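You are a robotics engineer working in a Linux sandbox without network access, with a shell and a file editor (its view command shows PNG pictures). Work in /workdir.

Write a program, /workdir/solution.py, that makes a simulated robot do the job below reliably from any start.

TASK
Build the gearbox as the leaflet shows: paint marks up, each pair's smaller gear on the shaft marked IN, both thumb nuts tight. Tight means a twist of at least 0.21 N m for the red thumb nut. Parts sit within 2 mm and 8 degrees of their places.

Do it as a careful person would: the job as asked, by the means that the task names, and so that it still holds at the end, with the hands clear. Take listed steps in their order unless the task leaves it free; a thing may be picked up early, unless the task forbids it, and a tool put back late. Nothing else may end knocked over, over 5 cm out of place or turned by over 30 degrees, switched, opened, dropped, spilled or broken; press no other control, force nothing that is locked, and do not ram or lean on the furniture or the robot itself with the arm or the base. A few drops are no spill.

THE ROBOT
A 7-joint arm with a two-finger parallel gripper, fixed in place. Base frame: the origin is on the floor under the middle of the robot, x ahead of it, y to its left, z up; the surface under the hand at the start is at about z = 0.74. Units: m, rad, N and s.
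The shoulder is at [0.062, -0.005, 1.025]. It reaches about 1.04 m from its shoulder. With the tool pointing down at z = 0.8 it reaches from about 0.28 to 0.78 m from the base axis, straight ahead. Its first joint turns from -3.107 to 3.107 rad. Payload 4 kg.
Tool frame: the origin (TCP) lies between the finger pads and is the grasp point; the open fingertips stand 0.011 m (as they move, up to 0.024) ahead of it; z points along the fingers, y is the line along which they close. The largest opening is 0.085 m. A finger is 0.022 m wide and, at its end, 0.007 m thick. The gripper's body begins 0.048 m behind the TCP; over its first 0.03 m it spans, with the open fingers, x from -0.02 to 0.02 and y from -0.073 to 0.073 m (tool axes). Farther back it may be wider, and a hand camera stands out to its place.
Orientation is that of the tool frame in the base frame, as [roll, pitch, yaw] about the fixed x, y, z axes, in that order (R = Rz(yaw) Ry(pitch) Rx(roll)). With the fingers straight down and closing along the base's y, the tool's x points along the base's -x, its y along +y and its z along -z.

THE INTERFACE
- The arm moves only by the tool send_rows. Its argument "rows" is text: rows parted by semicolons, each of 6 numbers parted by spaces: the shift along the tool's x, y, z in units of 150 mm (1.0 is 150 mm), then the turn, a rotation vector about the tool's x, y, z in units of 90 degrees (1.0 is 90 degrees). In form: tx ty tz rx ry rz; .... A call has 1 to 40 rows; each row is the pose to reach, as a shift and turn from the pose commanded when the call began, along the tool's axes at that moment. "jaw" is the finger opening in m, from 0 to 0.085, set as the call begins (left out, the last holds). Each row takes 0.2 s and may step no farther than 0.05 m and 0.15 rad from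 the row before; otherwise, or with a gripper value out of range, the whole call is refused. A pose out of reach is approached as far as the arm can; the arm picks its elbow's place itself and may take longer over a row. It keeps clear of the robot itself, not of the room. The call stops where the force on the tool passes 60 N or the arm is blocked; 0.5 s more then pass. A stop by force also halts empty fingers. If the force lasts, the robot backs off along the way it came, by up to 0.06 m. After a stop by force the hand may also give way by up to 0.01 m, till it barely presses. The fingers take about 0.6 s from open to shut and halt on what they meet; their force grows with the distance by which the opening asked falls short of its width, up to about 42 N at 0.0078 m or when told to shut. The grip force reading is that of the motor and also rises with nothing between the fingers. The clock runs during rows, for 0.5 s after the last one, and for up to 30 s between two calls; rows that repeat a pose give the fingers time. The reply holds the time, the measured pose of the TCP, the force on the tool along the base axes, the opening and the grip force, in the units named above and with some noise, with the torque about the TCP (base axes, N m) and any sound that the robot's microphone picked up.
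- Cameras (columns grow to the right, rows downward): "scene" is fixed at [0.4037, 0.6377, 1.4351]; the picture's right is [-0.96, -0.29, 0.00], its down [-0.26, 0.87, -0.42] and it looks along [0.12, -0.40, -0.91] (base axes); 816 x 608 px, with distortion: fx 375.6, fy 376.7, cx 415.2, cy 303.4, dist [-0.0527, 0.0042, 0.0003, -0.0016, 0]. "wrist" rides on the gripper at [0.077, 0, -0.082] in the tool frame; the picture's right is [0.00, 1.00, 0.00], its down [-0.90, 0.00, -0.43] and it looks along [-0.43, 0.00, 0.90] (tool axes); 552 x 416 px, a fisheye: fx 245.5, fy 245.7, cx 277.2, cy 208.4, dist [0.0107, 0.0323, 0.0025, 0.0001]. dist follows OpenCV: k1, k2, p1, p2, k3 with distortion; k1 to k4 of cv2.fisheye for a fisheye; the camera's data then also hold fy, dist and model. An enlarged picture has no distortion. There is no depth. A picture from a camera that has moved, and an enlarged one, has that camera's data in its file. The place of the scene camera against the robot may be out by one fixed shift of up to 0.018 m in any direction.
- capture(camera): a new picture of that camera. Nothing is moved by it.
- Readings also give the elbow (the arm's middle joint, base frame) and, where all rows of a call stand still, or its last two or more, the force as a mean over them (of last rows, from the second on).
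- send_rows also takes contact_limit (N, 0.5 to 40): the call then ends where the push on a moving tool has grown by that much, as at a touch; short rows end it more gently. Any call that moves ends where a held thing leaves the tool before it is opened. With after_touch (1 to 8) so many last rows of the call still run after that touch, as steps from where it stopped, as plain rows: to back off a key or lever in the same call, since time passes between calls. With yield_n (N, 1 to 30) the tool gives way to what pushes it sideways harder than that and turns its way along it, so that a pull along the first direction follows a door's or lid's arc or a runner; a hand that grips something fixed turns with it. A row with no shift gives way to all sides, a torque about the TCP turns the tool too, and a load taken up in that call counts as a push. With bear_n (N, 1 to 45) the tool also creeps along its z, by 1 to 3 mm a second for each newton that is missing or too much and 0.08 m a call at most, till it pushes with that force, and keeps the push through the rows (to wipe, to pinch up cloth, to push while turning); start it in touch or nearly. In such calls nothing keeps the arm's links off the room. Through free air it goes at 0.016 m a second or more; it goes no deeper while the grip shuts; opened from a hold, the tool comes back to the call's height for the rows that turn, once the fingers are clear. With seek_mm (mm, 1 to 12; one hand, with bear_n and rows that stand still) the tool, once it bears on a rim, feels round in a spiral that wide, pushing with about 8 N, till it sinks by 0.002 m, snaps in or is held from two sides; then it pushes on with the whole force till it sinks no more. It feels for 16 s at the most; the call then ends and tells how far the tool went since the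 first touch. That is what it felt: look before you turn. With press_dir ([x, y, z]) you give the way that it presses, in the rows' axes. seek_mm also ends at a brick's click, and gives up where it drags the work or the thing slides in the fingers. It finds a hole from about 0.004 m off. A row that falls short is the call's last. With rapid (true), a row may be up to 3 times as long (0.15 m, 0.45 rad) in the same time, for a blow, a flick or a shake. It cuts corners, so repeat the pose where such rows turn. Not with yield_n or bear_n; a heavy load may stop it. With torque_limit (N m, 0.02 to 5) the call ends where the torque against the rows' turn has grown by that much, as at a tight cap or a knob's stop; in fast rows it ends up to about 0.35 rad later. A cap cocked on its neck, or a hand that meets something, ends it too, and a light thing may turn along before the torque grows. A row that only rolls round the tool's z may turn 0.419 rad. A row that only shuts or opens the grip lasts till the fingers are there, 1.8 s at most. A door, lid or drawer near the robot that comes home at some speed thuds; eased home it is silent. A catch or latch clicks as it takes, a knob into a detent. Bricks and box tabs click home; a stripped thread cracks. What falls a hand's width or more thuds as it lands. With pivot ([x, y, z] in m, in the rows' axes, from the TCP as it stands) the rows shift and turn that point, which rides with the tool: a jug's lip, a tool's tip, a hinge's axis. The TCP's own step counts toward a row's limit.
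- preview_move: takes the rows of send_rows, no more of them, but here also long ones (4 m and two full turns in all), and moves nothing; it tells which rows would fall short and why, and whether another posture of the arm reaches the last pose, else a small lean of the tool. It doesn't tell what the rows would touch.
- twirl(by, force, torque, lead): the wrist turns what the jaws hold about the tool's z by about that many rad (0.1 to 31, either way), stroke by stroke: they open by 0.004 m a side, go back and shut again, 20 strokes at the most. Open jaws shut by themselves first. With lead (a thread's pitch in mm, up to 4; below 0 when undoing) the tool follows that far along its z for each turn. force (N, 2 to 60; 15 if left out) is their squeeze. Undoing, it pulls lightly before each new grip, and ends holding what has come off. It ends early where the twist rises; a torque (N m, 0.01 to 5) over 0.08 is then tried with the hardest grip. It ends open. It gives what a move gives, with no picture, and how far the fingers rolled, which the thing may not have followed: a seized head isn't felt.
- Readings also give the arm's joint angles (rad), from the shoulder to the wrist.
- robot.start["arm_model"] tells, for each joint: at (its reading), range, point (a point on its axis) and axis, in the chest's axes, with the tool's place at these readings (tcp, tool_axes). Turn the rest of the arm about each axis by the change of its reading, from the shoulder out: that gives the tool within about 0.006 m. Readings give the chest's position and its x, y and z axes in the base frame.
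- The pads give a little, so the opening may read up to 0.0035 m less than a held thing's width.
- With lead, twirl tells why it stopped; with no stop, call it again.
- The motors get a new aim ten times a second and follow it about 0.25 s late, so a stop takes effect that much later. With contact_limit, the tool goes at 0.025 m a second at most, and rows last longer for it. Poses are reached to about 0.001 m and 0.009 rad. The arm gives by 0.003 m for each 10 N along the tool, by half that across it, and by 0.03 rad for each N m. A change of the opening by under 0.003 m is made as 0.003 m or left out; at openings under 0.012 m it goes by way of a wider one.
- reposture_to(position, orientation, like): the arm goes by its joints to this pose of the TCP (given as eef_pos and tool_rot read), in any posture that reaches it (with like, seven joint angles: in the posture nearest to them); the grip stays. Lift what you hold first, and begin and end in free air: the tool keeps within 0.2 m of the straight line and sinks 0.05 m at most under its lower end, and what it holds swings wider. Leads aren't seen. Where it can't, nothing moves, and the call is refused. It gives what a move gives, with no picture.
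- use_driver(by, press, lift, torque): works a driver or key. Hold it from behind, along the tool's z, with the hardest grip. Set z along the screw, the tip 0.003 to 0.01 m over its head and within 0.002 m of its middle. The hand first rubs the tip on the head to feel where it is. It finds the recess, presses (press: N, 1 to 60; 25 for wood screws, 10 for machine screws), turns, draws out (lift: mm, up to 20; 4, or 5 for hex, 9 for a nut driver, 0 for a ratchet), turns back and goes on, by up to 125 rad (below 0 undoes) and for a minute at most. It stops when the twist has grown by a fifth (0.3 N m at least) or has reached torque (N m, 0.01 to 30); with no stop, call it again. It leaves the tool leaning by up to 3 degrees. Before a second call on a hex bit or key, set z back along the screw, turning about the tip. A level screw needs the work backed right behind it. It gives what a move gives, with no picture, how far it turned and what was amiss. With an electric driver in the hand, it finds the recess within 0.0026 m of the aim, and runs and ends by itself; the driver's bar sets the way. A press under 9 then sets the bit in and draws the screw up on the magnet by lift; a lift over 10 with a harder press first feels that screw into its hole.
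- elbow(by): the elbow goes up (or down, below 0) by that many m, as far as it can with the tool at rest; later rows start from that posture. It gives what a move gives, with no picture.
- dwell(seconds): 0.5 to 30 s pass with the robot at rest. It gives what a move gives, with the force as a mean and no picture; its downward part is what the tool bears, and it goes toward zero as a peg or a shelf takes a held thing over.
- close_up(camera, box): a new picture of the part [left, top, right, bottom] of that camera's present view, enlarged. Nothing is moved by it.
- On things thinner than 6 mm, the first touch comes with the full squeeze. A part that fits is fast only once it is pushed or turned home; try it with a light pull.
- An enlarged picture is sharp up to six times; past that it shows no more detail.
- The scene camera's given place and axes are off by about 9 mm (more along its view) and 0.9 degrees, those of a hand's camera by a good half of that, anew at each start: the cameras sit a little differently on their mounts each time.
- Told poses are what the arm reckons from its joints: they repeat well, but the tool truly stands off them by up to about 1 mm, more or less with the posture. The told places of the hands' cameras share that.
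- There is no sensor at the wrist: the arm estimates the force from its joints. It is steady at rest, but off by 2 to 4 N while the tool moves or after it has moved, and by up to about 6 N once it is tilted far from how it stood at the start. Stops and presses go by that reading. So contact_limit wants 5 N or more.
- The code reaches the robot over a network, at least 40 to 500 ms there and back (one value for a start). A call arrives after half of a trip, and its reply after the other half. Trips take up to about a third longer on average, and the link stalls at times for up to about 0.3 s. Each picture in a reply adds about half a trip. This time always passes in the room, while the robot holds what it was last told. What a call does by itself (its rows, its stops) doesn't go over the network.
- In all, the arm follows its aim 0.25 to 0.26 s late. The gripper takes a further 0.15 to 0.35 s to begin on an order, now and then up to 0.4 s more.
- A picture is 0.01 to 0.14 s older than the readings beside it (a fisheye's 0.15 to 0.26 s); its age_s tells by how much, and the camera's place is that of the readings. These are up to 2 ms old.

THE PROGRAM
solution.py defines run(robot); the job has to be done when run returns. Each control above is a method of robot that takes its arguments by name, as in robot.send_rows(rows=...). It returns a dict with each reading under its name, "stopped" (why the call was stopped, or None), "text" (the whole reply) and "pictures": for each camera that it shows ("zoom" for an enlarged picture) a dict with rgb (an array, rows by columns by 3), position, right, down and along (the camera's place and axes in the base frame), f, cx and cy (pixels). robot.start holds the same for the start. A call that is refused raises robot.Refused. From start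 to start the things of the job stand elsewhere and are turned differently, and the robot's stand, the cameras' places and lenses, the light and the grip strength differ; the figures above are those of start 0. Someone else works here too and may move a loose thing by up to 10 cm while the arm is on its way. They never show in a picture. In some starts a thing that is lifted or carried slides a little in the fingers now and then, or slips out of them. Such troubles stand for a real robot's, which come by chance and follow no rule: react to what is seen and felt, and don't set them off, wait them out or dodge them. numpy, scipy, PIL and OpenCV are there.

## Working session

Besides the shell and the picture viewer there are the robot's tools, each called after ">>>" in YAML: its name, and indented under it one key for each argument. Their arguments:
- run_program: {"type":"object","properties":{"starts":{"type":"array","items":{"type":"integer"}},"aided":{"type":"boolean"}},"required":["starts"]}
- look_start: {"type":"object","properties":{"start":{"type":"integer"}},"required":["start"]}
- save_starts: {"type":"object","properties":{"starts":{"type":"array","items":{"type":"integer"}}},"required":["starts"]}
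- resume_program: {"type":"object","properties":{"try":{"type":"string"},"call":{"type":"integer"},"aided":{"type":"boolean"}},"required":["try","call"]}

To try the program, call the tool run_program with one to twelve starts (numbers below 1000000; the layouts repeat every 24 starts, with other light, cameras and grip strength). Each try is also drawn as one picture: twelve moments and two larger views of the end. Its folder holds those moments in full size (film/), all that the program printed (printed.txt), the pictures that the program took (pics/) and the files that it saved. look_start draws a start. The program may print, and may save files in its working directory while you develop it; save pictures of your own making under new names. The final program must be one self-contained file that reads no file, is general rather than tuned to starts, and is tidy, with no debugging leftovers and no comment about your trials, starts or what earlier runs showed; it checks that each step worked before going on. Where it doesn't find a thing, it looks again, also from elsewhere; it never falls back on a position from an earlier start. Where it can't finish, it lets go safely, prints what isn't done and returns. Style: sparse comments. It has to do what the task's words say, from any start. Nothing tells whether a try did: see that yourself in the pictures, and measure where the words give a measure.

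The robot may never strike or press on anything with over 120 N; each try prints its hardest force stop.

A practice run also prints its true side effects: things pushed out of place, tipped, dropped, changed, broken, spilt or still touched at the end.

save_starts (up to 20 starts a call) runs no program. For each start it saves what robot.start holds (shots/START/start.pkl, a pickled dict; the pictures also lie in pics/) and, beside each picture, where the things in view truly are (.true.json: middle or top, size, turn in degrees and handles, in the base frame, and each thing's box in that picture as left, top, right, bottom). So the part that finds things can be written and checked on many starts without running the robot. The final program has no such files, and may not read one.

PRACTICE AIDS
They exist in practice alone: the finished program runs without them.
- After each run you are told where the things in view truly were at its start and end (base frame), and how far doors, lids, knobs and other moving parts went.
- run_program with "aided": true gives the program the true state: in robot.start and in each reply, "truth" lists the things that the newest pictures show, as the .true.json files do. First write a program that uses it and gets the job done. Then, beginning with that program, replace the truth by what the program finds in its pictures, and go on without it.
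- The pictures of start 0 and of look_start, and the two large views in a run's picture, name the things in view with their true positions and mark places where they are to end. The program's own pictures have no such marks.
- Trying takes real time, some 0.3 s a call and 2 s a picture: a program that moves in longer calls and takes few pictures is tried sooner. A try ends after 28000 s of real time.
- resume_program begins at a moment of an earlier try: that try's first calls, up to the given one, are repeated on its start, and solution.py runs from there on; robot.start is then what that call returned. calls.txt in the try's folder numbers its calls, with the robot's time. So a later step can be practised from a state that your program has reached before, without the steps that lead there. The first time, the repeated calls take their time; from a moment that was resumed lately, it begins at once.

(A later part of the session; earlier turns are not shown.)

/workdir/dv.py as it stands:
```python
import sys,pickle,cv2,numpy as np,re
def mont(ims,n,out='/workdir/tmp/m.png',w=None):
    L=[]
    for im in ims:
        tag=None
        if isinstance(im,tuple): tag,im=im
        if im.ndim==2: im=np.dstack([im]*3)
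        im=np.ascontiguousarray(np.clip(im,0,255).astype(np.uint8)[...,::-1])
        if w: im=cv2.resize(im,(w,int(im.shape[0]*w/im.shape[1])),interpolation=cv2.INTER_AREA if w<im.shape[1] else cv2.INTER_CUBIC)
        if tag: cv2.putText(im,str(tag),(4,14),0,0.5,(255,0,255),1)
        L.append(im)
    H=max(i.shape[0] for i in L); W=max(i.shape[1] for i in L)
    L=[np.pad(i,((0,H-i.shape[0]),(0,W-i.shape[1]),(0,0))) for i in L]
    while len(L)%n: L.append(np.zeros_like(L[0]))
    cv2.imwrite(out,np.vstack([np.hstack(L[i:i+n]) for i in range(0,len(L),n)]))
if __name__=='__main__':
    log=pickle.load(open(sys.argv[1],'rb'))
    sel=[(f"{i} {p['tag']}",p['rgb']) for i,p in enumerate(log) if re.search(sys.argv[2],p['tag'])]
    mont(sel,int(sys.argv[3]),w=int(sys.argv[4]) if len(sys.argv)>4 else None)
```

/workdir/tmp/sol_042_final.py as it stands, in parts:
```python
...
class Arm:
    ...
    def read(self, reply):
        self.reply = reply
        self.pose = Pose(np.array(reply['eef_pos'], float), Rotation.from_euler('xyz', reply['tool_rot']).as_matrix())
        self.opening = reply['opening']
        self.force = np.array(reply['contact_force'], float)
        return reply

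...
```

>>> run_program:
  starts: [66,67,68,69,70,71,72,73,74,75,76,77]

```text
start 66: the program ran to its end; ended at 556 s after 256 calls; force stops 0; side effects: none; picture: runs/042_start66/film.png
truly, at the start (base frame, m): gearbox end plate middle [0.599, 0.346, 0.806], turned -33.0 degrees; bronze bush middle [0.633, 0.103, 0.748], turned -45.0 degrees; bronze bush middle [0.716, 0.14, 0.748], turned -106.0 degrees; small red marked gear middle [0.315, 0.421, 0.75], turned -45.0 degrees; large red marked gear middle [0.341, 0.624, 0.75], turned -45.0 degrees; small yellow marked gear middle [0.178, 0.442, 0.746], turned 51.0 degrees; large yellow marked gear middle [0.41, 0.438, 0.75], turned -45.0 degrees; small green marked gear middle [0.361, 0.375, 0.75], turned -45.0 degrees; large green marked gear middle [0.298, 0.535, 0.75], turned -16.0 degrees; small blue marked gear middle [0.133, 0.504, 0.746], turned 138.0 degrees; large blue marked gear middle [0.45, 0.616, 0.746], turned -141.0 degrees; white marked gear middle [0.163, 0.564, 0.746], turned 60.0 degrees; white marked gear middle [0.482, 0.5, 0.75], turned 38.0 degrees; black spacer middle [0.675, 0.06, 0.75], turned -45.0 degrees; black spacer middle [0.817, 0.066, 0.75], turned -159.0 degrees; bearing plate middle [0.836, 0.159, 0.759], turned 149.0 degrees
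truly, at the end (base frame, m): gearbox end plate middle [0.599, 0.346, 0.806], turned -33.0 degrees; bronze bush middle [0.582, 0.357, 0.768], turned -94.0 degrees; small red marked gear middle [0.582, 0.357, 0.779], turned -41.0 degrees; large red marked gear middle [0.615, 0.336, 0.779], turned -145.0 degrees; small yellow marked gear middle [0.582, 0.357, 0.791], turned -5.0 degrees; large yellow marked gear middle [0.615, 0.336, 0.791], turned -56.0 degrees; small green marked gear middle [0.582, 0.357, 0.803], turned -52.0 degrees; large green marked gear middle [0.615, 0.336, 0.803], turned -14.0 degrees; small blue marked gear middle [0.582, 0.357, 0.815], turned 102.0 degrees; large blue marked gear middle [0.615, 0.335, 0.815], turned 129.0 degrees; white marked gear middle [0.615, 0.335, 0.834], turned 72.0 degrees; white marked gear middle [0.582, 0.357, 0.827], turned -56.0 degrees; black spacer middle [0.675, 0.06, 0.75], turned -45.0 degrees; black spacer middle [0.817, 0.066, 0.75], turned -159.0 degrees; bearing plate middle [0.836, 0.159, 0.759], turned 149.0 degrees; small ball bearing middle [0.718, 0.018, 0.75], turned -45.0 degrees
Not done: the white gear does not go down its shaft

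start 67: the program ran to its end; ended at 1447 s after 499 calls; force stops 0; side effects: none; picture: runs/042_start67/film.png
truly, at the start (base frame, m): gearbox end plate middle [0.498, 0.305, 0.806], turned -39.0 degrees; bronze bush middle [0.527, 0.067, 0.748], turned -45.0 degrees; bronze bush middle [0.609, 0.046, 0.748], turned 135.0 degrees; small red marked gear middle [0.099, 0.369, 0.746], turned -147.0 degrees; large red marked gear middle [0.235, 0.588, 0.75], turned -45.0 degrees; small yellow marked gear middle [0.151, 0.446, 0.75], turned 90.0 degrees; large yellow marked gear middle [0.304, 0.403, 0.75], turned -45.0 degrees; small green marked gear middle [0.255, 0.339, 0.75], turned -45.0 degrees; large green marked gear middle [0.236, 0.478, 0.75], turned 2.0 degrees; small blue marked gear middle [0.151, 0.322, 0.746], turned -94.0 degrees; large blue marked gear middle [0.306, 0.647, 0.746], turned 112.0 degrees; white marked gear middle [0.123, 0.592, 0.746], turned -83.0 degrees; white marked gear middle [0.349, 0.499, 0.75], turned 60.0 degrees; black spacer middle [0.569, 0.025, 0.75], turned -45.0 degrees; black spacer middle [0.72, 0.006, 0.75], turned 144.0 degrees; bearing plate middle [0.7, 0.113, 0.758], turned -45.0 degrees
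truly, at the end (base frame, m): gearbox end plate middle [0.498, 0.305, 0.806], turned -39.0 degrees; small red marked gear middle [0.482, 0.317, 0.779], turned -126.0 degrees; large red marked gear middle [0.514, 0.292, 0.779], turned -146.0 degrees; small yellow marked gear middle [0.483, 0.318, 0.791], turned 98.0 degrees; large yellow marked gear middle [0.513, 0.292, 0.791], turned -46.0 degrees; small green marked gear middle [0.483, 0.317, 0.803], turned -39.0 degrees; large green marked gear middle [0.513, 0.293, 0.803], turned 8.0 degrees; small blue marked gear middle [0.483, 0.318, 0.815], turned 152.0 degrees; large blue marked gear middle [0.513, 0.293, 0.815], turned 124.0 degrees; white marked gear middle [0.513, 0.292, 0.827], turned -68.0 degrees; white marked gear middle [0.482, 0.317, 0.827], turned 67.0 degrees; bearing plate middle [0.498, 0.305, 0.852], turned -39.0 degrees; small ball bearing middle [0.482, 0.317, 0.857], turned -54.0 degrees; small ball bearing middle [0.513, 0.292, 0.857], turned -28.0 degrees; red thumb nut middle [0.434, 0.357, 0.865], turned -81.0 degrees; red thumb nut middle [0.562, 0.253, 0.865], turned -137.0 degrees

start 68: the program ran to its end; ended at 1158 s after 435 calls; force stops 0; side effects: none; picture: runs/042_start68/film.png
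truly, at the start (base frame, m): gearbox end plate middle [0.589, 0.329, 0.806], turned -44.0 degrees; bronze bush middle [0.633, 0.103, 0.748], turned -45.0 degrees; bronze bush middle [0.652, 0.133, 0.748], turned 160.0 degrees; small red marked gear middle [0.202, 0.41, 0.746], turned -65.0 degrees; large red marked gear middle [0.441, 0.643, 0.746], turned -170.0 degrees; small yellow marked gear middle [0.247, 0.503, 0.75], turned -101.0 degrees; large yellow marked gear middle [0.41, 0.439, 0.75], turned -45.0 degrees; small green marked gear middle [0.36, 0.375, 0.75], turned -45.0 degrees; large green marked gear middle [0.312, 0.538, 0.75], turned 127.0 degrees; small blue marked gear middle [0.29, 0.419, 0.75], turned -84.0 degrees; large blue marked gear middle [0.348, 0.603, 0.75], turned 21.0 degrees; white marked gear middle [0.136, 0.54, 0.746], turned 153.0 degrees; white marked gear middle [0.468, 0.497, 0.75], turned -45.0 degrees; black spacer middle [0.675, 0.06, 0.75], turned -45.0 degrees; black spacer middle [0.705, 0.181, 0.75], turned 48.0 degrees; bearing plate middle [0.806, 0.149, 0.758], turned -45.0 degrees
truly, at the end (base frame, m): gearbox end plate middle [0.589, 0.329, 0.806], turned -44.0 degrees; small red marked gear middle [0.574, 0.343, 0.779], turned -85.0 degrees; large red marked gear middle [0.603, 0.315, 0.779], turned 76.0 degrees; small yellow marked gear middle [0.575, 0.343, 0.791], turned -104.0 degrees; large yellow marked gear middle [0.603, 0.315, 0.791], turned -43.0 degrees; small green marked gear middle [0.575, 0.342, 0.803], turned -44.0 degrees; large green marked gear middle [0.604, 0.315, 0.803], turned 117.0 degrees; small blue marked gear middle [0.575, 0.342, 0.815], turned 170.0 degrees; large blue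 marked gear middle [0.603, 0.315, 0.815], turned 25.0 degrees; white marked gear middle [0.603, 0.315, 0.827], turned 153.0 degrees; white marked gear middle [0.575, 0.342, 0.827], turned -34.0 degrees; bearing plate middle [0.589, 0.329, 0.852], turned -44.0 degrees; small ball bearing middle [0.575, 0.342, 0.857], turned -58.0 degrees; small ball bearing middle [0.603, 0.315, 0.857], turned 175.0 degrees; red thumb nut middle [0.53, 0.385, 0.865], turned -84.0 degrees; red thumb nut middle [0.648, 0.272, 0.865], turned -24.0 degrees

start 69: the program ran to its end; ended at 1152 s after 399 calls; force stops 0; side effects: none; picture: runs/042_start69/film.png
truly, at the start (base frame, m): gearbox end plate middle [0.605, 0.269, 0.806], turned -55.0 degrees; bronze bush middle [0.633, 0.032, 0.748], turned -45.0 degrees; bronze bush middle [0.679, 0.078, 0.748], turned -45.0 degrees; small red marked gear middle [0.295, 0.328, 0.75], turned -118.0 degrees; large red marked gear middle [0.418, 0.592, 0.746], turned -85.0 degrees; small yellow marked gear middle [0.161, 0.386, 0.746], turned 145.0 degrees; large yellow marked gear middle [0.41, 0.368, 0.75], turned -45.0 degrees; small green marked gear middle [0.361, 0.304, 0.75], turned -45.0 degrees; large green marked gear middle [0.11, 0.442, 0.746], turned 112.0 degrees; small blue marked gear middle [0.223, 0.422, 0.75], turned 161.0 degrees; large blue marked gear middle [0.428, 0.475, 0.75], turned -112.0 degrees; white marked gear middle [0.203, 0.537, 0.746], turned -130.0 degrees; white marked gear middle [0.498, 0.407, 0.75], turned 48.0 degrees; black spacer middle [0.675, -0.01, 0.75], turned -45.0 degrees; black spacer middle [0.796, -0.073, 0.75], turned -5.0 degrees; bearing plate middle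 [0.806, 0.078, 0.758], turned -45.0 degrees
truly, at the end (base frame, m): gearbox end plate middle [0.604, 0.269, 0.806], turned -56.0 degrees; large red marked gear middle [0.615, 0.253, 0.779], turned -28.0 degrees; large yellow marked gear middle [0.615, 0.253, 0.791], turned -19.0 degrees; large green marked gear middle [0.616, 0.252, 0.803], turned 97.0 degrees; large blue marked gear middle [0.616, 0.253, 0.815], turned -65.0 degrees; bearing plate middle [0.604, 0.269, 0.852], turned -55.0 degrees; small ball bearing middle [0.615, 0.253, 0.857], turned -59.0 degrees; small ball bearing middle [0.593, 0.286, 0.857], turned 156.0 degrees; red thumb nut middle [0.651, 0.202, 0.865], turned -85.0 degrees; red thumb nut middle [0.558, 0.337, 0.865], turned 90.0 degrees; blue gearbox tray middle [0.753, 0.025, 0.747], turned -45.0 degrees; gearbox leaflet middle [0.729, 0.49, 0.873], turned -47.0 degrees

start 70: the program ran to its end; ended at 1329 s after 529 calls; force stops 0; side effects: none; picture: runs/042_start70/film.png
truly, at the start (base frame, m): gearbox end plate middle [0.647, 0.236, 0.806], turned -49.0 degrees; bronze bush middle [0.668, -0.003, 0.748], turned -45.0 degrees; bronze bush middle [0.752, 0.063, 0.748], turned 162.0 degrees; small red marked gear middle [0.3, 0.368, 0.75], turned 31.0 degrees; large red marked gear middle [0.406, 0.491, 0.75], turned 35.0 degrees; small yellow marked gear middle [0.245, 0.296, 0.746], turned 105.0 degrees; large yellow marked gear middle [0.445, 0.333, 0.75], turned -45.0 degrees; small green marked gear middle [0.396, 0.269, 0.75], turned -45.0 degrees; large green marked gear middle [0.318, 0.441, 0.75], turned -110.0 degrees; small blue marked gear middle [0.305, 0.247, 0.746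], turned -67.0 degrees; large blue marked gear middle [0.51, 0.541, 0.746], turned 154.0 degrees; white marked gear middle [0.382, 0.396, 0.75], turned -45.0 degrees; white marked gear middle [0.503, 0.391, 0.75], turned -45.0 degrees; black spacer middle [0.711, -0.046, 0.75], turned -45.0 degrees; black spacer middle [0.833, -0.082, 0.75], turned 99.0 degrees; bearing plate middle [0.861, 0.065, 0.759], turned -82.0 degrees
truly, at the end (base frame, m): gearbox end plate middle [0.647, 0.235, 0.806], turned -49.0 degrees; small red marked gear middle [0.634, 0.25, 0.779], turned 31.0 degrees; large red marked gear middle [0.659, 0.22, 0.779], turned 51.0 degrees; small yellow marked gear middle [0.633, 0.25, 0.791], turned 99.0 degrees; large yellow marked gear middle [0.66, 0.22, 0.791], turned -50.0 degrees; small green marked gear middle [0.633, 0.25, 0.803], turned -70.0 degrees; large green marked gear middle [0.659, 0.22, 0.803], turned -110.0 degrees; small blue marked gear middle [0.634, 0.25, 0.815], turned -141.0 degrees; large blue marked gear middle [0.659, 0.22, 0.815], turned -160.0 degrees; white marked gear middle [0.659, 0.22, 0.827], turned -15.0 degrees; white marked gear middle [0.634, 0.25, 0.827], turned 42.0 degrees; bearing plate middle [0.647, 0.235, 0.852], turned -49.0 degrees; small ball bearing middle [0.634, 0.25, 0.857], turned -58.0 degrees; small ball bearing middle [0.659, 0.22, 0.857], turned -45.0 degrees; red thumb nut middle [0.593, 0.297, 0.865], turned -83.0 degrees; red thumb nut middle [0.7, 0.173, 0.865], turned 34.0 degrees

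start 71: the program ran to its end; ended at 1407 s after 574 calls; force stops 0; side effects: none; picture: runs/042_start71/film.png
truly, at the start (base frame, m): gearbox end plate middle [0.625, 0.224, 0.806], turned -38.0 degrees; bronze bush middle [0.668, -0.003, 0.748], turned -45.0 degrees; bronze bush middle [0.714, 0.043, 0.748], turned -45.0 degrees; small red marked gear middle [0.237, 0.301, 0.746], turned 52.0 degrees; large red marked gear middle [0.376, 0.518, 0.75], turned -45.0 degrees; small yellow marked gear middle [0.261, 0.517, 0.746], turned -162.0 degrees; large yellow marked gear middle [0.445, 0.333, 0.75], turned -45.0 degrees; small green marked gear middle [0.396, 0.269, 0.75], turned -45.0 degrees; large green marked gear middle [0.354, 0.415, 0.75], turned -58.0 degrees; small blue marked gear middle [0.333, 0.333, 0.75], turned -54.0 degrees; large blue marked gear middle [0.463, 0.572, 0.746], turned 74.0 degrees; white marked gear middle [0.165, 0.417, 0.746], turned 20.0 degrees; white marked gear middle [0.503, 0.391, 0.75], turned -45.0 degrees; black spacer middle [0.711, -0.046, 0.75], turned -45.0 degrees; black spacer middle [0.791, 0.007, 0.75], turned 15.0 degrees; bearing plate middle [0.899, 0.1, 0.757], turned 31.0 degrees
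truly, at the end (base frame, m): gearbox end plate middle [0.625, 0.224, 0.806], turned -37.0 degrees; small red marked gear middle [0.61, 0.236, 0.779], turned 32.0 degrees; large red marked gear middle [0.641, 0.212, 0.779], turned -171.0 degrees; large yellow marked gear middle [0.641, 0.212, 0.791], turned -33.0 degrees; large green marked gear middle [0.641, 0.212, 0.803], turned -46.0 degrees; large blue marked gear middle [0.641, 0.212, 0.815], turned 75.0 degrees; white marked gear middle [0.641, 0.212, 0.827], turned 13.0 degrees; white marked gear middle [0.609, 0.236, 0.827], turned 87.0 degrees; bearing plate middle [0.625, 0.224, 0.852], turned -37.0 degrees; small ball bearing middle [0.609, 0.236, 0.857], turned -54.0 degrees; small ball bearing middle [0.641, 0.212, 0.857], turned 130.0 degrees; red thumb nut middle [0.56, 0.274, 0.865], turned -75.0 degrees; red thumb nut middle [0.69, 0.174, 0.865], turned -109.0 degrees; gearbox leaflet middle [0.802, 0.389, 0.873], turned -45.0 degrees; blue gearbox tray middle [0.789, -0.01, 0.747], turned -45.0 degrees

start 72: the program ran to its end; ended at 1487 s after 601 calls; force stops 0; side effects: none; picture: runs/042_start72/film.png
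truly, at the start (base frame, m): gearbox end plate middle [0.544, 0.297, 0.806], turned -50.0 degrees; bronze bush middle [0.597, 0.067, 0.748], turned -45.0 degrees; bronze bush middle [0.706, 0.032, 0.748], turned -135.0 degrees; small red marked gear middle [0.239, 0.319, 0.746], turned 107.0 degrees; large red marked gear middle [0.317, 0.598, 0.75], turned -127.0 degrees; small yellow marked gear middle [0.107, 0.508, 0.746], turned 72.0 degrees; large yellow marked gear middle [0.375, 0.403, 0.75], turned -45.0 degrees; small green marked gear middle [0.325, 0.34, 0.75], turned -45.0 degrees; large green marked gear middle [0.249, 0.522, 0.75], turned 8.0 degrees; small blue marked gear middle [0.273, 0.385, 0.75], turned 123.0 degrees; large blue marked gear middle [0.384, 0.634, 0.746], turned -139.0 degrees; white marked gear middle [0.311, 0.467, 0.75], turned -45.0 degrees; white marked gear middle [0.502, 0.506, 0.746], turned -30.0 degrees; black spacer middle [0.64, 0.025, 0.75], turned -45.0 degrees; black spacer middle [0.782, -0.028, 0.75], turned 149.0 degrees; bearing plate middle [0.776, 0.13, 0.758], turned -44.0 degrees
truly, at the end (base frame, m): gearbox end plate middle [0.543, 0.297, 0.806], turned -49.0 degrees; large red marked gear middle [0.556, 0.282, 0.779], turned 132.0 degrees; large yellow marked gear middle [0.556, 0.282, 0.791], turned 155.0 degrees; large green marked gear middle [0.556, 0.282, 0.803], turned 8.0 degrees; large blue marked gear middle [0.555, 0.282, 0.815], turned -114.0 degrees; bearing plate middle [0.543, 0.297, 0.852], turned -49.0 degrees; small ball bearing middle [0.53, 0.311, 0.857], turned -56.0 degrees; small ball bearing middle [0.556, 0.282, 0.857], turned 90.0 degrees; red thumb nut middle [0.597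, 0.235, 0.865], turned -81.0 degrees; red thumb nut middle [0.489, 0.358, 0.865], turned -50.0 degrees; gearbox leaflet middle [0.755, 0.456, 0.873], turned -43.0 degrees; blue gearbox tray middle [0.718, 0.06, 0.747], turned -45.0 degrees

start 73: the program ran to its end; ended at 1245 s after 461 calls; force stops 0; side effects: none; picture: runs/042_start73/film.png
truly, at the start (base frame, m): gearbox end plate middle [0.568, 0.261, 0.806], turned -45.0 degrees; bronze bush middle [0.633, 0.032, 0.748], turned -45.0 degrees; bronze bush middle [0.67, 0.055, 0.748], turned -112.0 degrees; small red marked gear middle [0.29, 0.337, 0.75], turned 131.0 degrees; large red marked gear middle [0.341, 0.553, 0.75], turned -45.0 degrees; small yellow marked gear middle [0.261, 0.426, 0.75], turned 10.0 degrees; large yellow marked gear middle [0.41, 0.368, 0.75], turned -45.0 degrees; small green marked gear middle [0.361, 0.304, 0.75], turned -45.0 degrees; large green marked gear middle [0.163, 0.39, 0.746], turned -98.0 degrees; small blue marked gear middle [0.217, 0.326, 0.746], turned -25.0 degrees; large blue marked gear middle [0.404, 0.489, 0.75], turned -45.0 degrees; white marked gear middle [0.225, 0.603, 0.746], turned -147.0 degrees; white marked gear middle [0.498, 0.424, 0.75], turned 148.0 degrees; black spacer middle [0.675, -0.01, 0.75], turned -45.0 degrees; black spacer middle [0.769, -0.033, 0.75], turned -44.0 degrees; bearing plate middle [0.855, 0.129, 0.758], turned 44.0 degrees
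truly, at the end (base frame, m): gearbox end plate middle [0.568, 0.261, 0.806], turned -45.0 degrees; bronze bush middle [0.554, 0.275, 0.768], turned -64.0 degrees; small red marked gear middle [0.554, 0.275, 0.779], turned 45.0 degrees; large red marked gear middle [0.582, 0.247, 0.779], turned 2.0 degrees; small yellow marked gear middle [0.554, 0.275, 0.791], turned 9.0 degrees; large yellow marked gear middle [0.582, 0.247, 0.791], turned -70.0 degrees; small green marked gear middle [0.554, 0.274, 0.803], turned -45.0 degrees; large green marked gear middle [0.582, 0.247, 0.803], turned 158.0 degrees; small blue marked gear middle [0.554, 0.274, 0.815], turned -84.0 degrees; large blue marked gear middle [0.582, 0.247, 0.815], turned -50.0 degrees; white marked gear middle [0.554, 0.275, 0.827], turned 78.0 degrees; white marked gear middle [0.582, 0.247, 0.827], turned 149.0 degrees; bearing plate middle [0.568, 0.261, 0.852], turned 135.0 degrees; small ball bearing middle [0.554, 0.275, 0.857], turned -60.0 degrees; small ball bearing middle [0.582, 0.247, 0.857], turned -1.0 degrees; red thumb nut middle [0.627, 0.203, 0.865], turned -73.0 degrees

start 74: the program ran to its end; ended at 1141 s after 405 calls; force stops 0; side effects: none; picture: runs/042_start74/film.png
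truly, at the start (base frame, m): gearbox end plate middle [0.483, 0.301, 0.806], turned -47.0 degrees; bronze bush middle [0.532, 0.068, 0.748], turned -45.0 degrees; bronze bush middle [0.579, 0.114, 0.748], turned -45.0 degrees; small red marked gear middle [0.096, 0.379, 0.746], turned 57.0 degrees; large red marked gear middle [0.321, 0.66, 0.746], turned 22.0 degrees; small yellow marked gear middle [0.204, 0.367, 0.75], turned 24.0 degrees; large yellow marked gear middle [0.304, 0.403, 0.75], turned -45.0 degrees; small green marked gear middle [0.254, 0.34, 0.75], turned -45.0 degrees; large green marked gear middle [0.177, 0.53, 0.75], turned -45.0 degrees; small blue marked gear middle [0.109, 0.45, 0.75], turned -14.0 degrees; large blue marked gear middle [0.27, 0.567, 0.75], turned -92.0 degrees; white marked gear middle [0.044, 0.521, 0.746], turned 124.0 degrees; white marked gear middle [0.36, 0.485, 0.75], turned 163.0 degrees; black spacer middle [0.575, 0.025, 0.75], turned -45.0 degrees; black spacer middle [0.711, -0.021, 0.75], turned 169.0 degrees; bearing plate middle [0.749, 0.169, 0.755], turned -44.0 degrees
truly, at the end (base frame, m): gearbox end plate middle [0.482, 0.3, 0.806], turned -47.0 degrees; large red marked gear middle [0.496, 0.286, 0.779], turned 41.0 degrees; large yellow marked gear middle [0.496, 0.286, 0.791], turned -44.0 degrees; large green marked gear middle [0.496, 0.286, 0.803], turned -39.0 degrees; large blue marked gear middle [0.496, 0.286, 0.815], turned 142.0 degrees; bearing plate middle [0.483, 0.3, 0.852], turned -47.0 degrees; small ball bearing middle [0.496, 0.286, 0.857], turned -63.0 degrees; small ball bearing middle [0.469, 0.315, 0.857], turned -122.0 degrees; red thumb nut middle [0.426, 0.36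, 0.865], turned -79.0 degrees; red thumb nut middle [0.538, 0.24, 0.865], turned 83.0 degrees; gearbox leaflet middle [0.66, 0.484, 0.873], turned -47.0 degrees; blue gearbox tray middle [0.652, 0.06, 0.747], turned -45.0 degrees

start 75: the program ran to its end; ended at 1489 s after 522 calls; force stops 0; side effects: none; picture: runs/042_start75/film.png
truly, at the start (base frame, m): gearbox end plate middle [0.555, 0.369, 0.806], turned -50.0 degrees; bronze bush middle [0.598, 0.138, 0.748], turned -45.0 degrees; bronze bush middle [0.762, 0.083, 0.748], turned 161.0 degrees; small red marked gear middle [0.262, 0.474, 0.75], turned -141.0 degrees; large red marked gear middle [0.417, 0.66, 0.746], turned 130.0 degrees; small yellow marked gear middle [0.104, 0.538, 0.746], turned -87.0 degrees; large yellow marked gear middle [0.375, 0.474, 0.75], turned -45.0 degrees; small green marked gear middle [0.325, 0.41, 0.75], turned -45.0 degrees; large green marked gear middle [0.176, 0.452, 0.746], turned 173.0 degrees; small blue marked gear middle [0.305, 0.543, 0.75], turned -36.0 degrees; large blue marked gear middle [0.369, 0.595, 0.75], turned -45.0 degrees; white marked gear middle [0.24, 0.599, 0.75], turned -77.0 degrees; white marked gear middle [0.46, 0.52, 0.75], turned 73.0 degrees; black spacer middle [0.64, 0.095, 0.75], turned -45.0 degrees; black spacer middle [0.844, 0.084, 0.75], turned 49.0 degrees; bearing plate middle [0.771, 0.184, 0.758], turned -45.0 degrees
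truly, at the end (base frame, m): gearbox end plate middle [0.554, 0.368, 0.806], turned -51.0 degrees; large red marked gear middle [0.567, 0.353, 0.779], turned -165.0 degrees; large yellow marked gear middle [0.567, 0.353, 0.791], turned -51.0 degrees; small green marked gear middle [0.542, 0.384, 0.803], turned -55.0 degrees; large green marked gear middle [0.567, 0.353, 0.803], turned 81.0 degrees; small blue marked gear middle [0.542, 0.384, 0.815], turned -17.0 degrees; large blue marked gear middle [0.567, 0.353, 0.815], turned -10.0 degrees; white marked gear middle [0.542, 0.384, 0.827], turned -56.0 degrees; white marked gear middle [0.567, 0.353, 0.827], turned 75.0 degrees; bearing plate middle [0.555, 0.369, 0.852], turned -51.0 degrees; small ball bearing middle [0.542, 0.384, 0.857], turned -55.0 degrees; small ball bearing middle [0.567, 0.353, 0.857], turned -152.0 degrees; red thumb nut middle [0.502, 0.432, 0.865], turned -101.0 degrees; red thumb nut middle [0.606, 0.305, 0.865], turned 7.0 degrees; gearbox leaflet middle [0.708, 0.566, 0.873], turned -47.0 degrees; blue gearbox tray middle [0.718, 0.131, 0.747], turned -45.0 degrees

start 76: the program ran to its end; ended at 1206 s after 453 calls; force stops 0; side effects: none; picture: runs/042_start76/film.png
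truly, at the start (base frame, m): gearbox end plate middle [0.613, 0.303, 0.806], turned -47.0 degrees; bronze bush middle [0.668, 0.067, 0.748], turned -45.0 degrees; bronze bush middle [0.787, 0.014, 0.748], turned -154.0 degrees; small red marked gear middle [0.347, 0.37, 0.75], turned -151.0 degrees; large red marked gear middle [0.502, 0.611, 0.746], turned -84.0 degrees; small yellow marked gear middle [0.206, 0.409, 0.746], turned -123.0 degrees; large yellow marked gear middle [0.445, 0.403, 0.75], turned -45.0 degrees; small green marked gear middle [0.396, 0.34, 0.75], turned -45.0 degrees; large green marked gear middle [0.318, 0.53, 0.75], turned -45.0 degrees; small blue marked gear middle [0.286, 0.419, 0.75], turned -90.0 degrees; large blue marked gear middle [0.418, 0.55, 0.75], turned 87.0 degrees; white marked gear middle [0.274, 0.336, 0.746], turned -71.0 degrees; white marked gear middle [0.517, 0.438, 0.75], turned -134.0 degrees; black spacer middle [0.711, 0.025, 0.75], turned -45.0 degrees; black spacer middle [0.783, 0.086, 0.75], turned 89.0 degrees; bearing plate middle [0.841, 0.113, 0.758], turned -45.0 degrees
truly, at the end (base frame, m): gearbox end plate middle [0.613, 0.303, 0.806], turned -47.0 degrees; small red marked gear middle [0.6, 0.318, 0.779], turned -133.0 degrees; large red marked gear middle [0.627, 0.289, 0.779], turned -24.0 degrees; small yellow marked gear middle [0.6, 0.318, 0.791], turned -125.0 degrees; large yellow marked gear middle [0.627, 0.289, 0.791], turned -47.0 degrees; small green marked gear middle [0.599, 0.318, 0.803], turned -45.0 degrees; large green marked gear middle [0.626, 0.288, 0.803], turned -40.0 degrees; small blue marked gear middle [0.6, 0.318, 0.815], turned 171.0 degrees; large blue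 marked gear middle [0.627, 0.288, 0.815], turned 124.0 degrees; white marked gear middle [0.6, 0.318, 0.827], turned -36.0 degrees; white marked gear middle [0.626, 0.289, 0.827], turned -134.0 degrees; bearing plate middle [0.613, 0.303, 0.852], turned -47.0 degrees; small ball bearing middle [0.627, 0.288, 0.857], turned -56.0 degrees; small ball bearing middle [0.6, 0.318, 0.857], turned 165.0 degrees; red thumb nut middle [0.669, 0.243, 0.865], turned -80.0 degrees; red thumb nut middle [0.558, 0.363, 0.865], turned -53.0 degrees

start 77: the program ran to its end; ended at 659 s after 349 calls; force stops 0; side effects: none; picture: runs/042_start77/film.png
truly, at the start (base frame, m): gearbox end plate middle [0.597, 0.352, 0.806], turned -52.0 degrees; bronze bush middle [0.633, 0.103, 0.748], turned -45.0 degrees; bronze bush middle [0.679, 0.148, 0.748], turned -45.0 degrees; small red marked gear middle [0.262, 0.446, 0.75], turned -10.0 degrees; large red marked gear middle [0.341, 0.624, 0.75], turned -45.0 degrees; small yellow marked gear middle [0.149, 0.461, 0.746], turned 148.0 degrees; large yellow marked gear middle [0.41, 0.438, 0.75], turned -45.0 degrees; small green marked gear middle [0.361, 0.375, 0.75], turned -45.0 degrees; large green marked gear middle [0.246, 0.557, 0.75], turned 84.0 degrees; small blue marked gear middle [0.249, 0.375, 0.746], turned 53.0 degrees; large blue marked gear middle [0.463, 0.631, 0.746], turned 75.0 degrees; white marked gear middle [0.346, 0.502, 0.75], turned -45.0 degrees; white marked gear middle [0.468, 0.496, 0.75], turned -45.0 degrees; black spacer middle [0.675, 0.06, 0.75], turned -45.0 degrees; black spacer middle [0.91, -0.035, 0.746], turned -110.0 degrees; bearing plate middle [0.806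, 0.148, 0.758], turned -45.0 degrees
truly, at the end (base frame, m): gearbox end plate middle [0.597, 0.352, 0.806], turned -52.0 degrees; bronze bush middle [0.585, 0.367, 0.768], turned -61.0 degrees; small red marked gear middle [0.585, 0.367, 0.779], turned -82.0 degrees; large red marked gear middle [0.61, 0.336, 0.779], turned -17.0 degrees; small yellow marked gear middle [0.585, 0.367, 0.791], turned 136.0 degrees; large yellow marked gear middle [0.61, 0.336, 0.791], turned -49.0 degrees; small green marked gear middle [0.587, 0.37, 0.872], turned -19.0 degrees; large green marked gear middle [0.246, 0.557, 0.75], turned 84.0 degrees; small blue marked gear middle [0.249, 0.375, 0.746], turned 53.0 degrees; large blue marked gear middle [0.463, 0.631, 0.746], turned 75.0 degrees; white marked gear middle [0.346, 0.502, 0.75], turned -45.0 degrees; white marked gear middle [0.468, 0.496, 0.75], turned -45.0 degrees; black spacer middle [0.675, 0.06, 0.75], turned -45.0 degrees; black spacer middle [0.91, -0.035, 0.746], turned -110.0 degrees; bearing plate middle [0.477, 0.23, 0.746], turned -63.0 degrees; small ball bearing middle [0.718, 0.018, 0.75], turned -45.0 degrees
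Not done: no small green gear was found
```

```bash
cd /workdir; cat pc.py; tail -45 runs/042_start66/calls.txt | tr '\n' ';'; ls runs/042_start66/pics | tail -12; ls runs/042_start66
```

```text
# pc.py run ncols width call call ... : pictures by call number
import sys,cv2,glob
from dv import mont
def pics(d):
    fs=sorted(glob.glob(f'/workdir/runs/{d}/pics/*.png'),key=lambda f:int(f.split('/')[-1].split('_')[0]))
    calls=[int(l.split()[0]) for l in open(f'/workdir/runs/{d}/calls.txt') if l.split()[-1] in('close_up','capture')]
    import re
    last=int(open(f'/workdir/runs/{d}/calls.txt').read().strip().split('\n')[-1].split()[0])
    off=last-int(re.findall(r'^\[(\d+)\]',open(f'/workdir/runs/{d}/out.txt').read(),re.M)[-1])
    off=off if off>12 else 0
    return {c-off:f for c,f in zip(calls[::-1],fs[::-1]) if c>off}
if __name__=='__main__':
    ims=[]
    for a in sys.argv[3:]:
        if 'start' in a: P=pics(a); continue
        if '-' in a: lo,hi=map(int,a.split('-')); cs=[c for c in sorted(P) if lo<=c<=hi]
        else: cs=[max(c for c in P if c<=int(a))]
        ims+=[(c,cv2.imread(P[c])[...,::-1]) for c in cs]
    mont(ims,int(sys.argv[1]),w=int(sys.argv[2]))
212 459.0 s send_rows;213 460.9 s send_rows;214 462.4 s send_rows;215 467.6 s send_rows;216 471.0 s send_rows;217 471.3 s close_up;218 473.1 s send_rows;219 475.9 s send_rows;220 476.3 s close_up;221 479.5 s send_rows;222 479.9 s close_up;223 484.6 s send_rows;224 485.0 s close_up;225 488.4 s send_rows;226 488.8 s close_up;227 493.7 s send_rows;228 494.1 s close_up;229 495.4 s send_rows;230 497.2 s send_rows;231 498.9 s send_rows;232 503.7 s send_rows;233 506.6 s send_rows;234 507.0 s close_up;235 508.9 s send_rows;236 514.3 s send_rows;237 514.8 s close_up;238 518.3 s send_rows;239 521.2 s send_rows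;240 523.2 s send_rows;241 524.5 s send_rows;242 527.6 s send_rows;243 528.0 s close_up;244 531.3 s send_rows;245 534.0 s send_rows;246 536.1 s send_rows;247 537.4 s send_rows;248 540.5 s send_rows;249 540.8 s close_up;250 544.1 s send_rows;251 547.1 s send_rows;252 549.2 s send_rows;253 550.5 s send_rows;254 553.6 s send_rows;255 554.0 s close_up;256 556.0 s send_rows;267_zoom.json
267_zoom.png
273_zoom.json
273_zoom.png
277_zoom.json
277_zoom.png
283_zoom.json
283_zoom.png
289_zoom.json
289_zoom.png
296_zoom.json
296_zoom.png
calls.txt
film
film.png
pics
printed.txt
solution.py
```

```bash
cd /workdir && python3 - <<'EOF'
s=open('pc.py').read()
s=s.replace("""    off=last-int(re.findall(r'^\\[(\\d+)\\]',open(f'/workdir/runs/{d}/out.txt').read(),re.M)[-1])
""","""    import os
    off=last-int(re.findall(r'^\\[(\\d+)\\]',open(f'/workdir/runs/{d}/out.txt').read(),re.M)[-1]) if os.path.exists(f'/workdir/runs/{d}/out.txt') else 0
""")
open('pc.py','w').write(s)
EOF
python3 pc.py 3 480 042_start66 220 234 237 243 249 255
```

```text
(no output)
```

View /workdir/tmp/m.png

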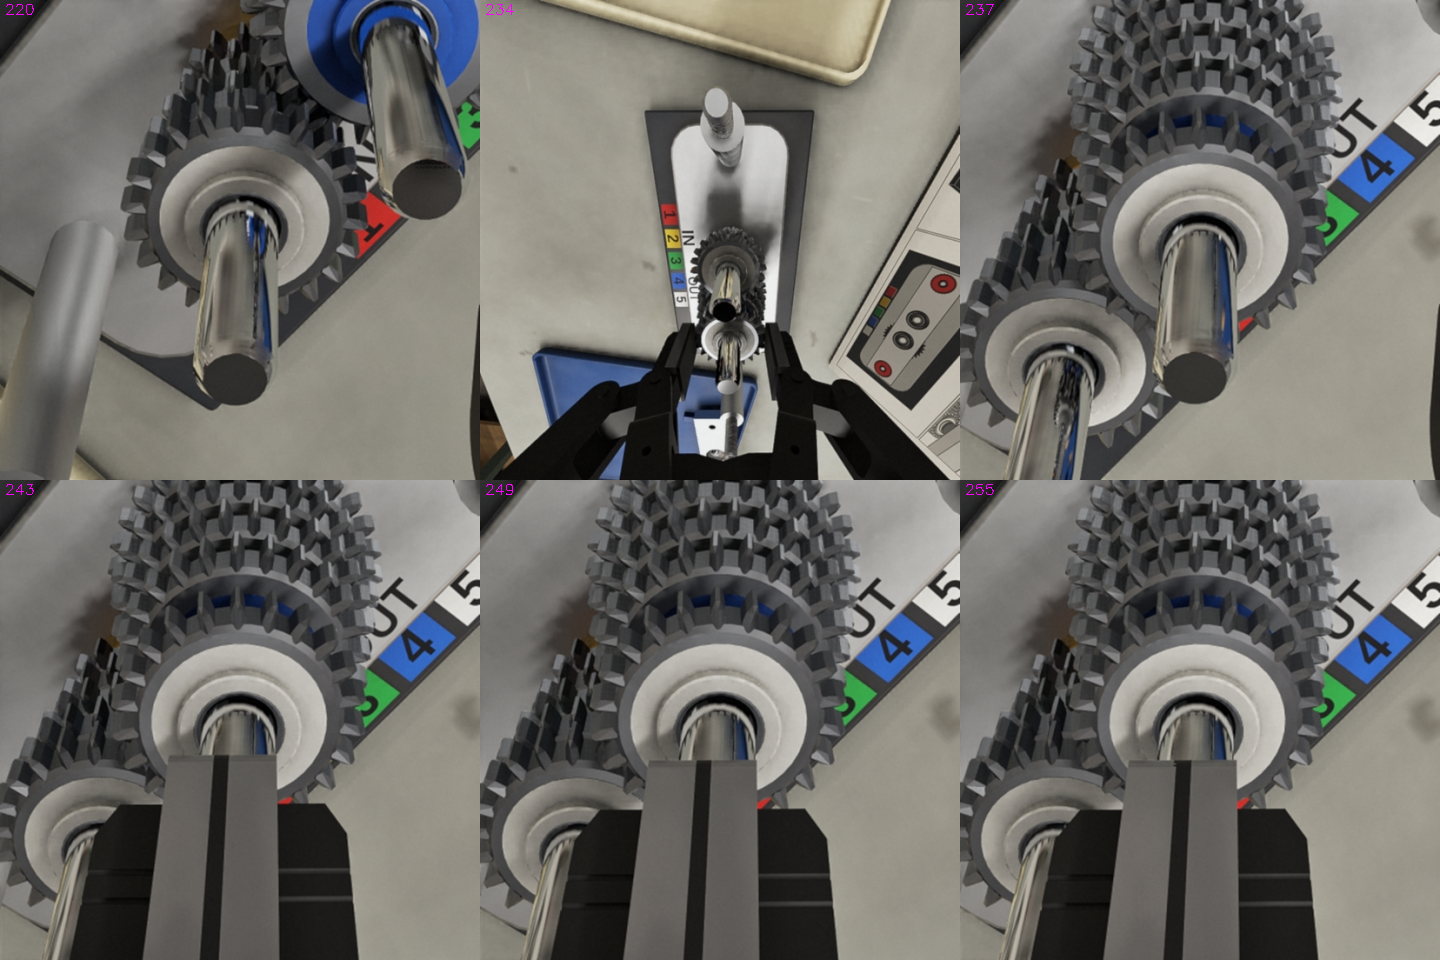

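```bash
cd /workdir && grep -A2 -B3 SETTLE runs/*/out.txt | cut -c1-200 | head -60; grep -h " seat .*gear" runs/03[4-9]*/out.txt | sed 's/.*gear \[//; s/\].*//' | awk '{printf "%d\n", $3+0.5}' | sort -n | uniq -c; cat runs/042_start77/calls.txt | sed -n 120,200p | tr '\n' ';'
```

```text
runs/035_start19/out.txt-[207]  entered [0.167  0.6264 0.6431] [-1.5 -0.4  2.3]
runs/035_start19/out.txt-[208]  lowered [ -0.1   0.2 -29.2] [0.067  0.2264 0.3431]  [ 1.8 -2.9 -0.8]
runs/035_start19/out.txt-[211]  seat white gear [-0.3  0.3  6. ] 0.6985 [208.3 211.9 207.9]
runs/035_start19/out.txt:[211] SETTLE white gear
runs/035_start19/out.txt-[217]  seat white gear [0.3 0.3 6.5] 0.6698 [216.9 220.1 216.4]
runs/035_start19/out.txt:[217] SETTLE white gear
runs/035_start19/out.txt-[223]  seat white gear [-0.2577  0.3059  0.5   ] 0.7888 [206.3 209.1 204.9]
runs/035_start19/out.txt-[225]  watch [-0.3261 -0.012   0.    ] 3.249e-05 0.8133
--
runs/036_start48/out.txt-[262]  entered [ 0.0007 -0.2554  0.3519] [1.  0.2 1.3]
runs/036_start48/out.txt-[263]  lowered [  0.4  -0.2 -25.3] [ 0.1007 -0.3554  0.1519]  [ 1.3 -1.   1. ]
runs/036_start48/out.txt-[266]  seat black spacer [ 0.6 -0.   5. ] 0.57 [12.1 12.6 14.5]
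runs/036_start48/out.txt:[266] SETTLE black spacer
runs/036_start48/out.txt-[272]  seat black spacer [ 0.6 -0.   4.5] 0.4866 [13.4 14.2 16.4]
runs/036_start48/out.txt:[272] SETTLE black spacer
runs/036_start48/out.txt-[278]  seat black spacer [-0.3059 -0.2577 -0.5   ] 0.4743 [20.5 21.3 24.5]
runs/036_start48/out.txt-[280]  seat black spacer [-0.2577 -0.3059  0.    ] 0.5386 [15.  15.8 18.8]
      4 -3
      2 -2
      9 -1
    102 0
    128 1
     49 2
      2 3
      1 6
      1 7
120 212.7 s send_rows;121 216.1 s send_rows;122 216.2 s close_up;123 217.7 s send_rows;124 222.9 s send_rows;125 222.9 s close_up;126 226.0 s send_rows;127 226.1 s close_up;128 229.4 s send_rows;129 229.4 s close_up;130 232.6 s send_rows;131 232.7 s close_up;132 236.9 s send_rows;133 237.0 s close_up;134 237.9 s send_rows;135 239.4 s send_rows;136 240.6 s send_rows;137 245.4 s send_rows;138 249.0 s send_rows;139 249.1 s close_up;140 251.7 s send_rows;141 256.9 s send_rows;142 257.0 s close_up;143 260.1 s send_rows;144 260.2 s close_up;145 262.8 s send_rows;146 262.9 s close_up;147 268.3 s send_rows;148 268.4 s close_up;149 269.3 s send_rows;150 270.9 s send_rows;151 272.1 s send_rows;152 275.1 s send_rows;153 278.5 s send_rows;154 278.6 s close_up;155 280.1 s send_rows;156 285.3 s send_rows;157 285.4 s close_up;158 288.4 s send_rows;159 288.5 s close_up;160 291.3 s send_rows;161 291.3 s close_up;162 296.1 s send_rows;163 296.1 s close_up;164 297.1 s send_rows;165 298.6 s send_rows;166 299.8 s send_rows;167 302.6 s send_rows;168 303.6 s send_rows;169 304.9 s send_rows;170 309.7 s send_rows;171 309.8 s close_up;172 313.1 s send_rows;173 313.1 s close_up;174 317.4 s send_rows;175 317.5 s close_up;176 320.1 s send_rows;177 320.2 s close_up;178 320.4 s close_up;179 321.8 s send_rows;180 321.9 s close_up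;181 324.8 s send_rows;182 324.9 s close_up;183 327.7 s send_rows;184 327.8 s close_up;185 329.8 s send_rows;186 329.9 s close_up;187 340.8 s send_rows;188 340.9 s close_up;189 344.0 s send_rows;190 344.0 s close_up;191 347.1 s send_rows;192 347.2 s close_up;193 351.1 s send_rows;194 351.1 s close_up;195 355.2 s send_rows;196 355.3 s close_up;197 358.0 s send_rows;198 358.0 s close_up;199 362.7 s send_rows;200 362.8 s close_up;
```

```bash
cd /workdir && python3 pc.py 6 250 042_start77 125-200
```

```text
(no output)
```

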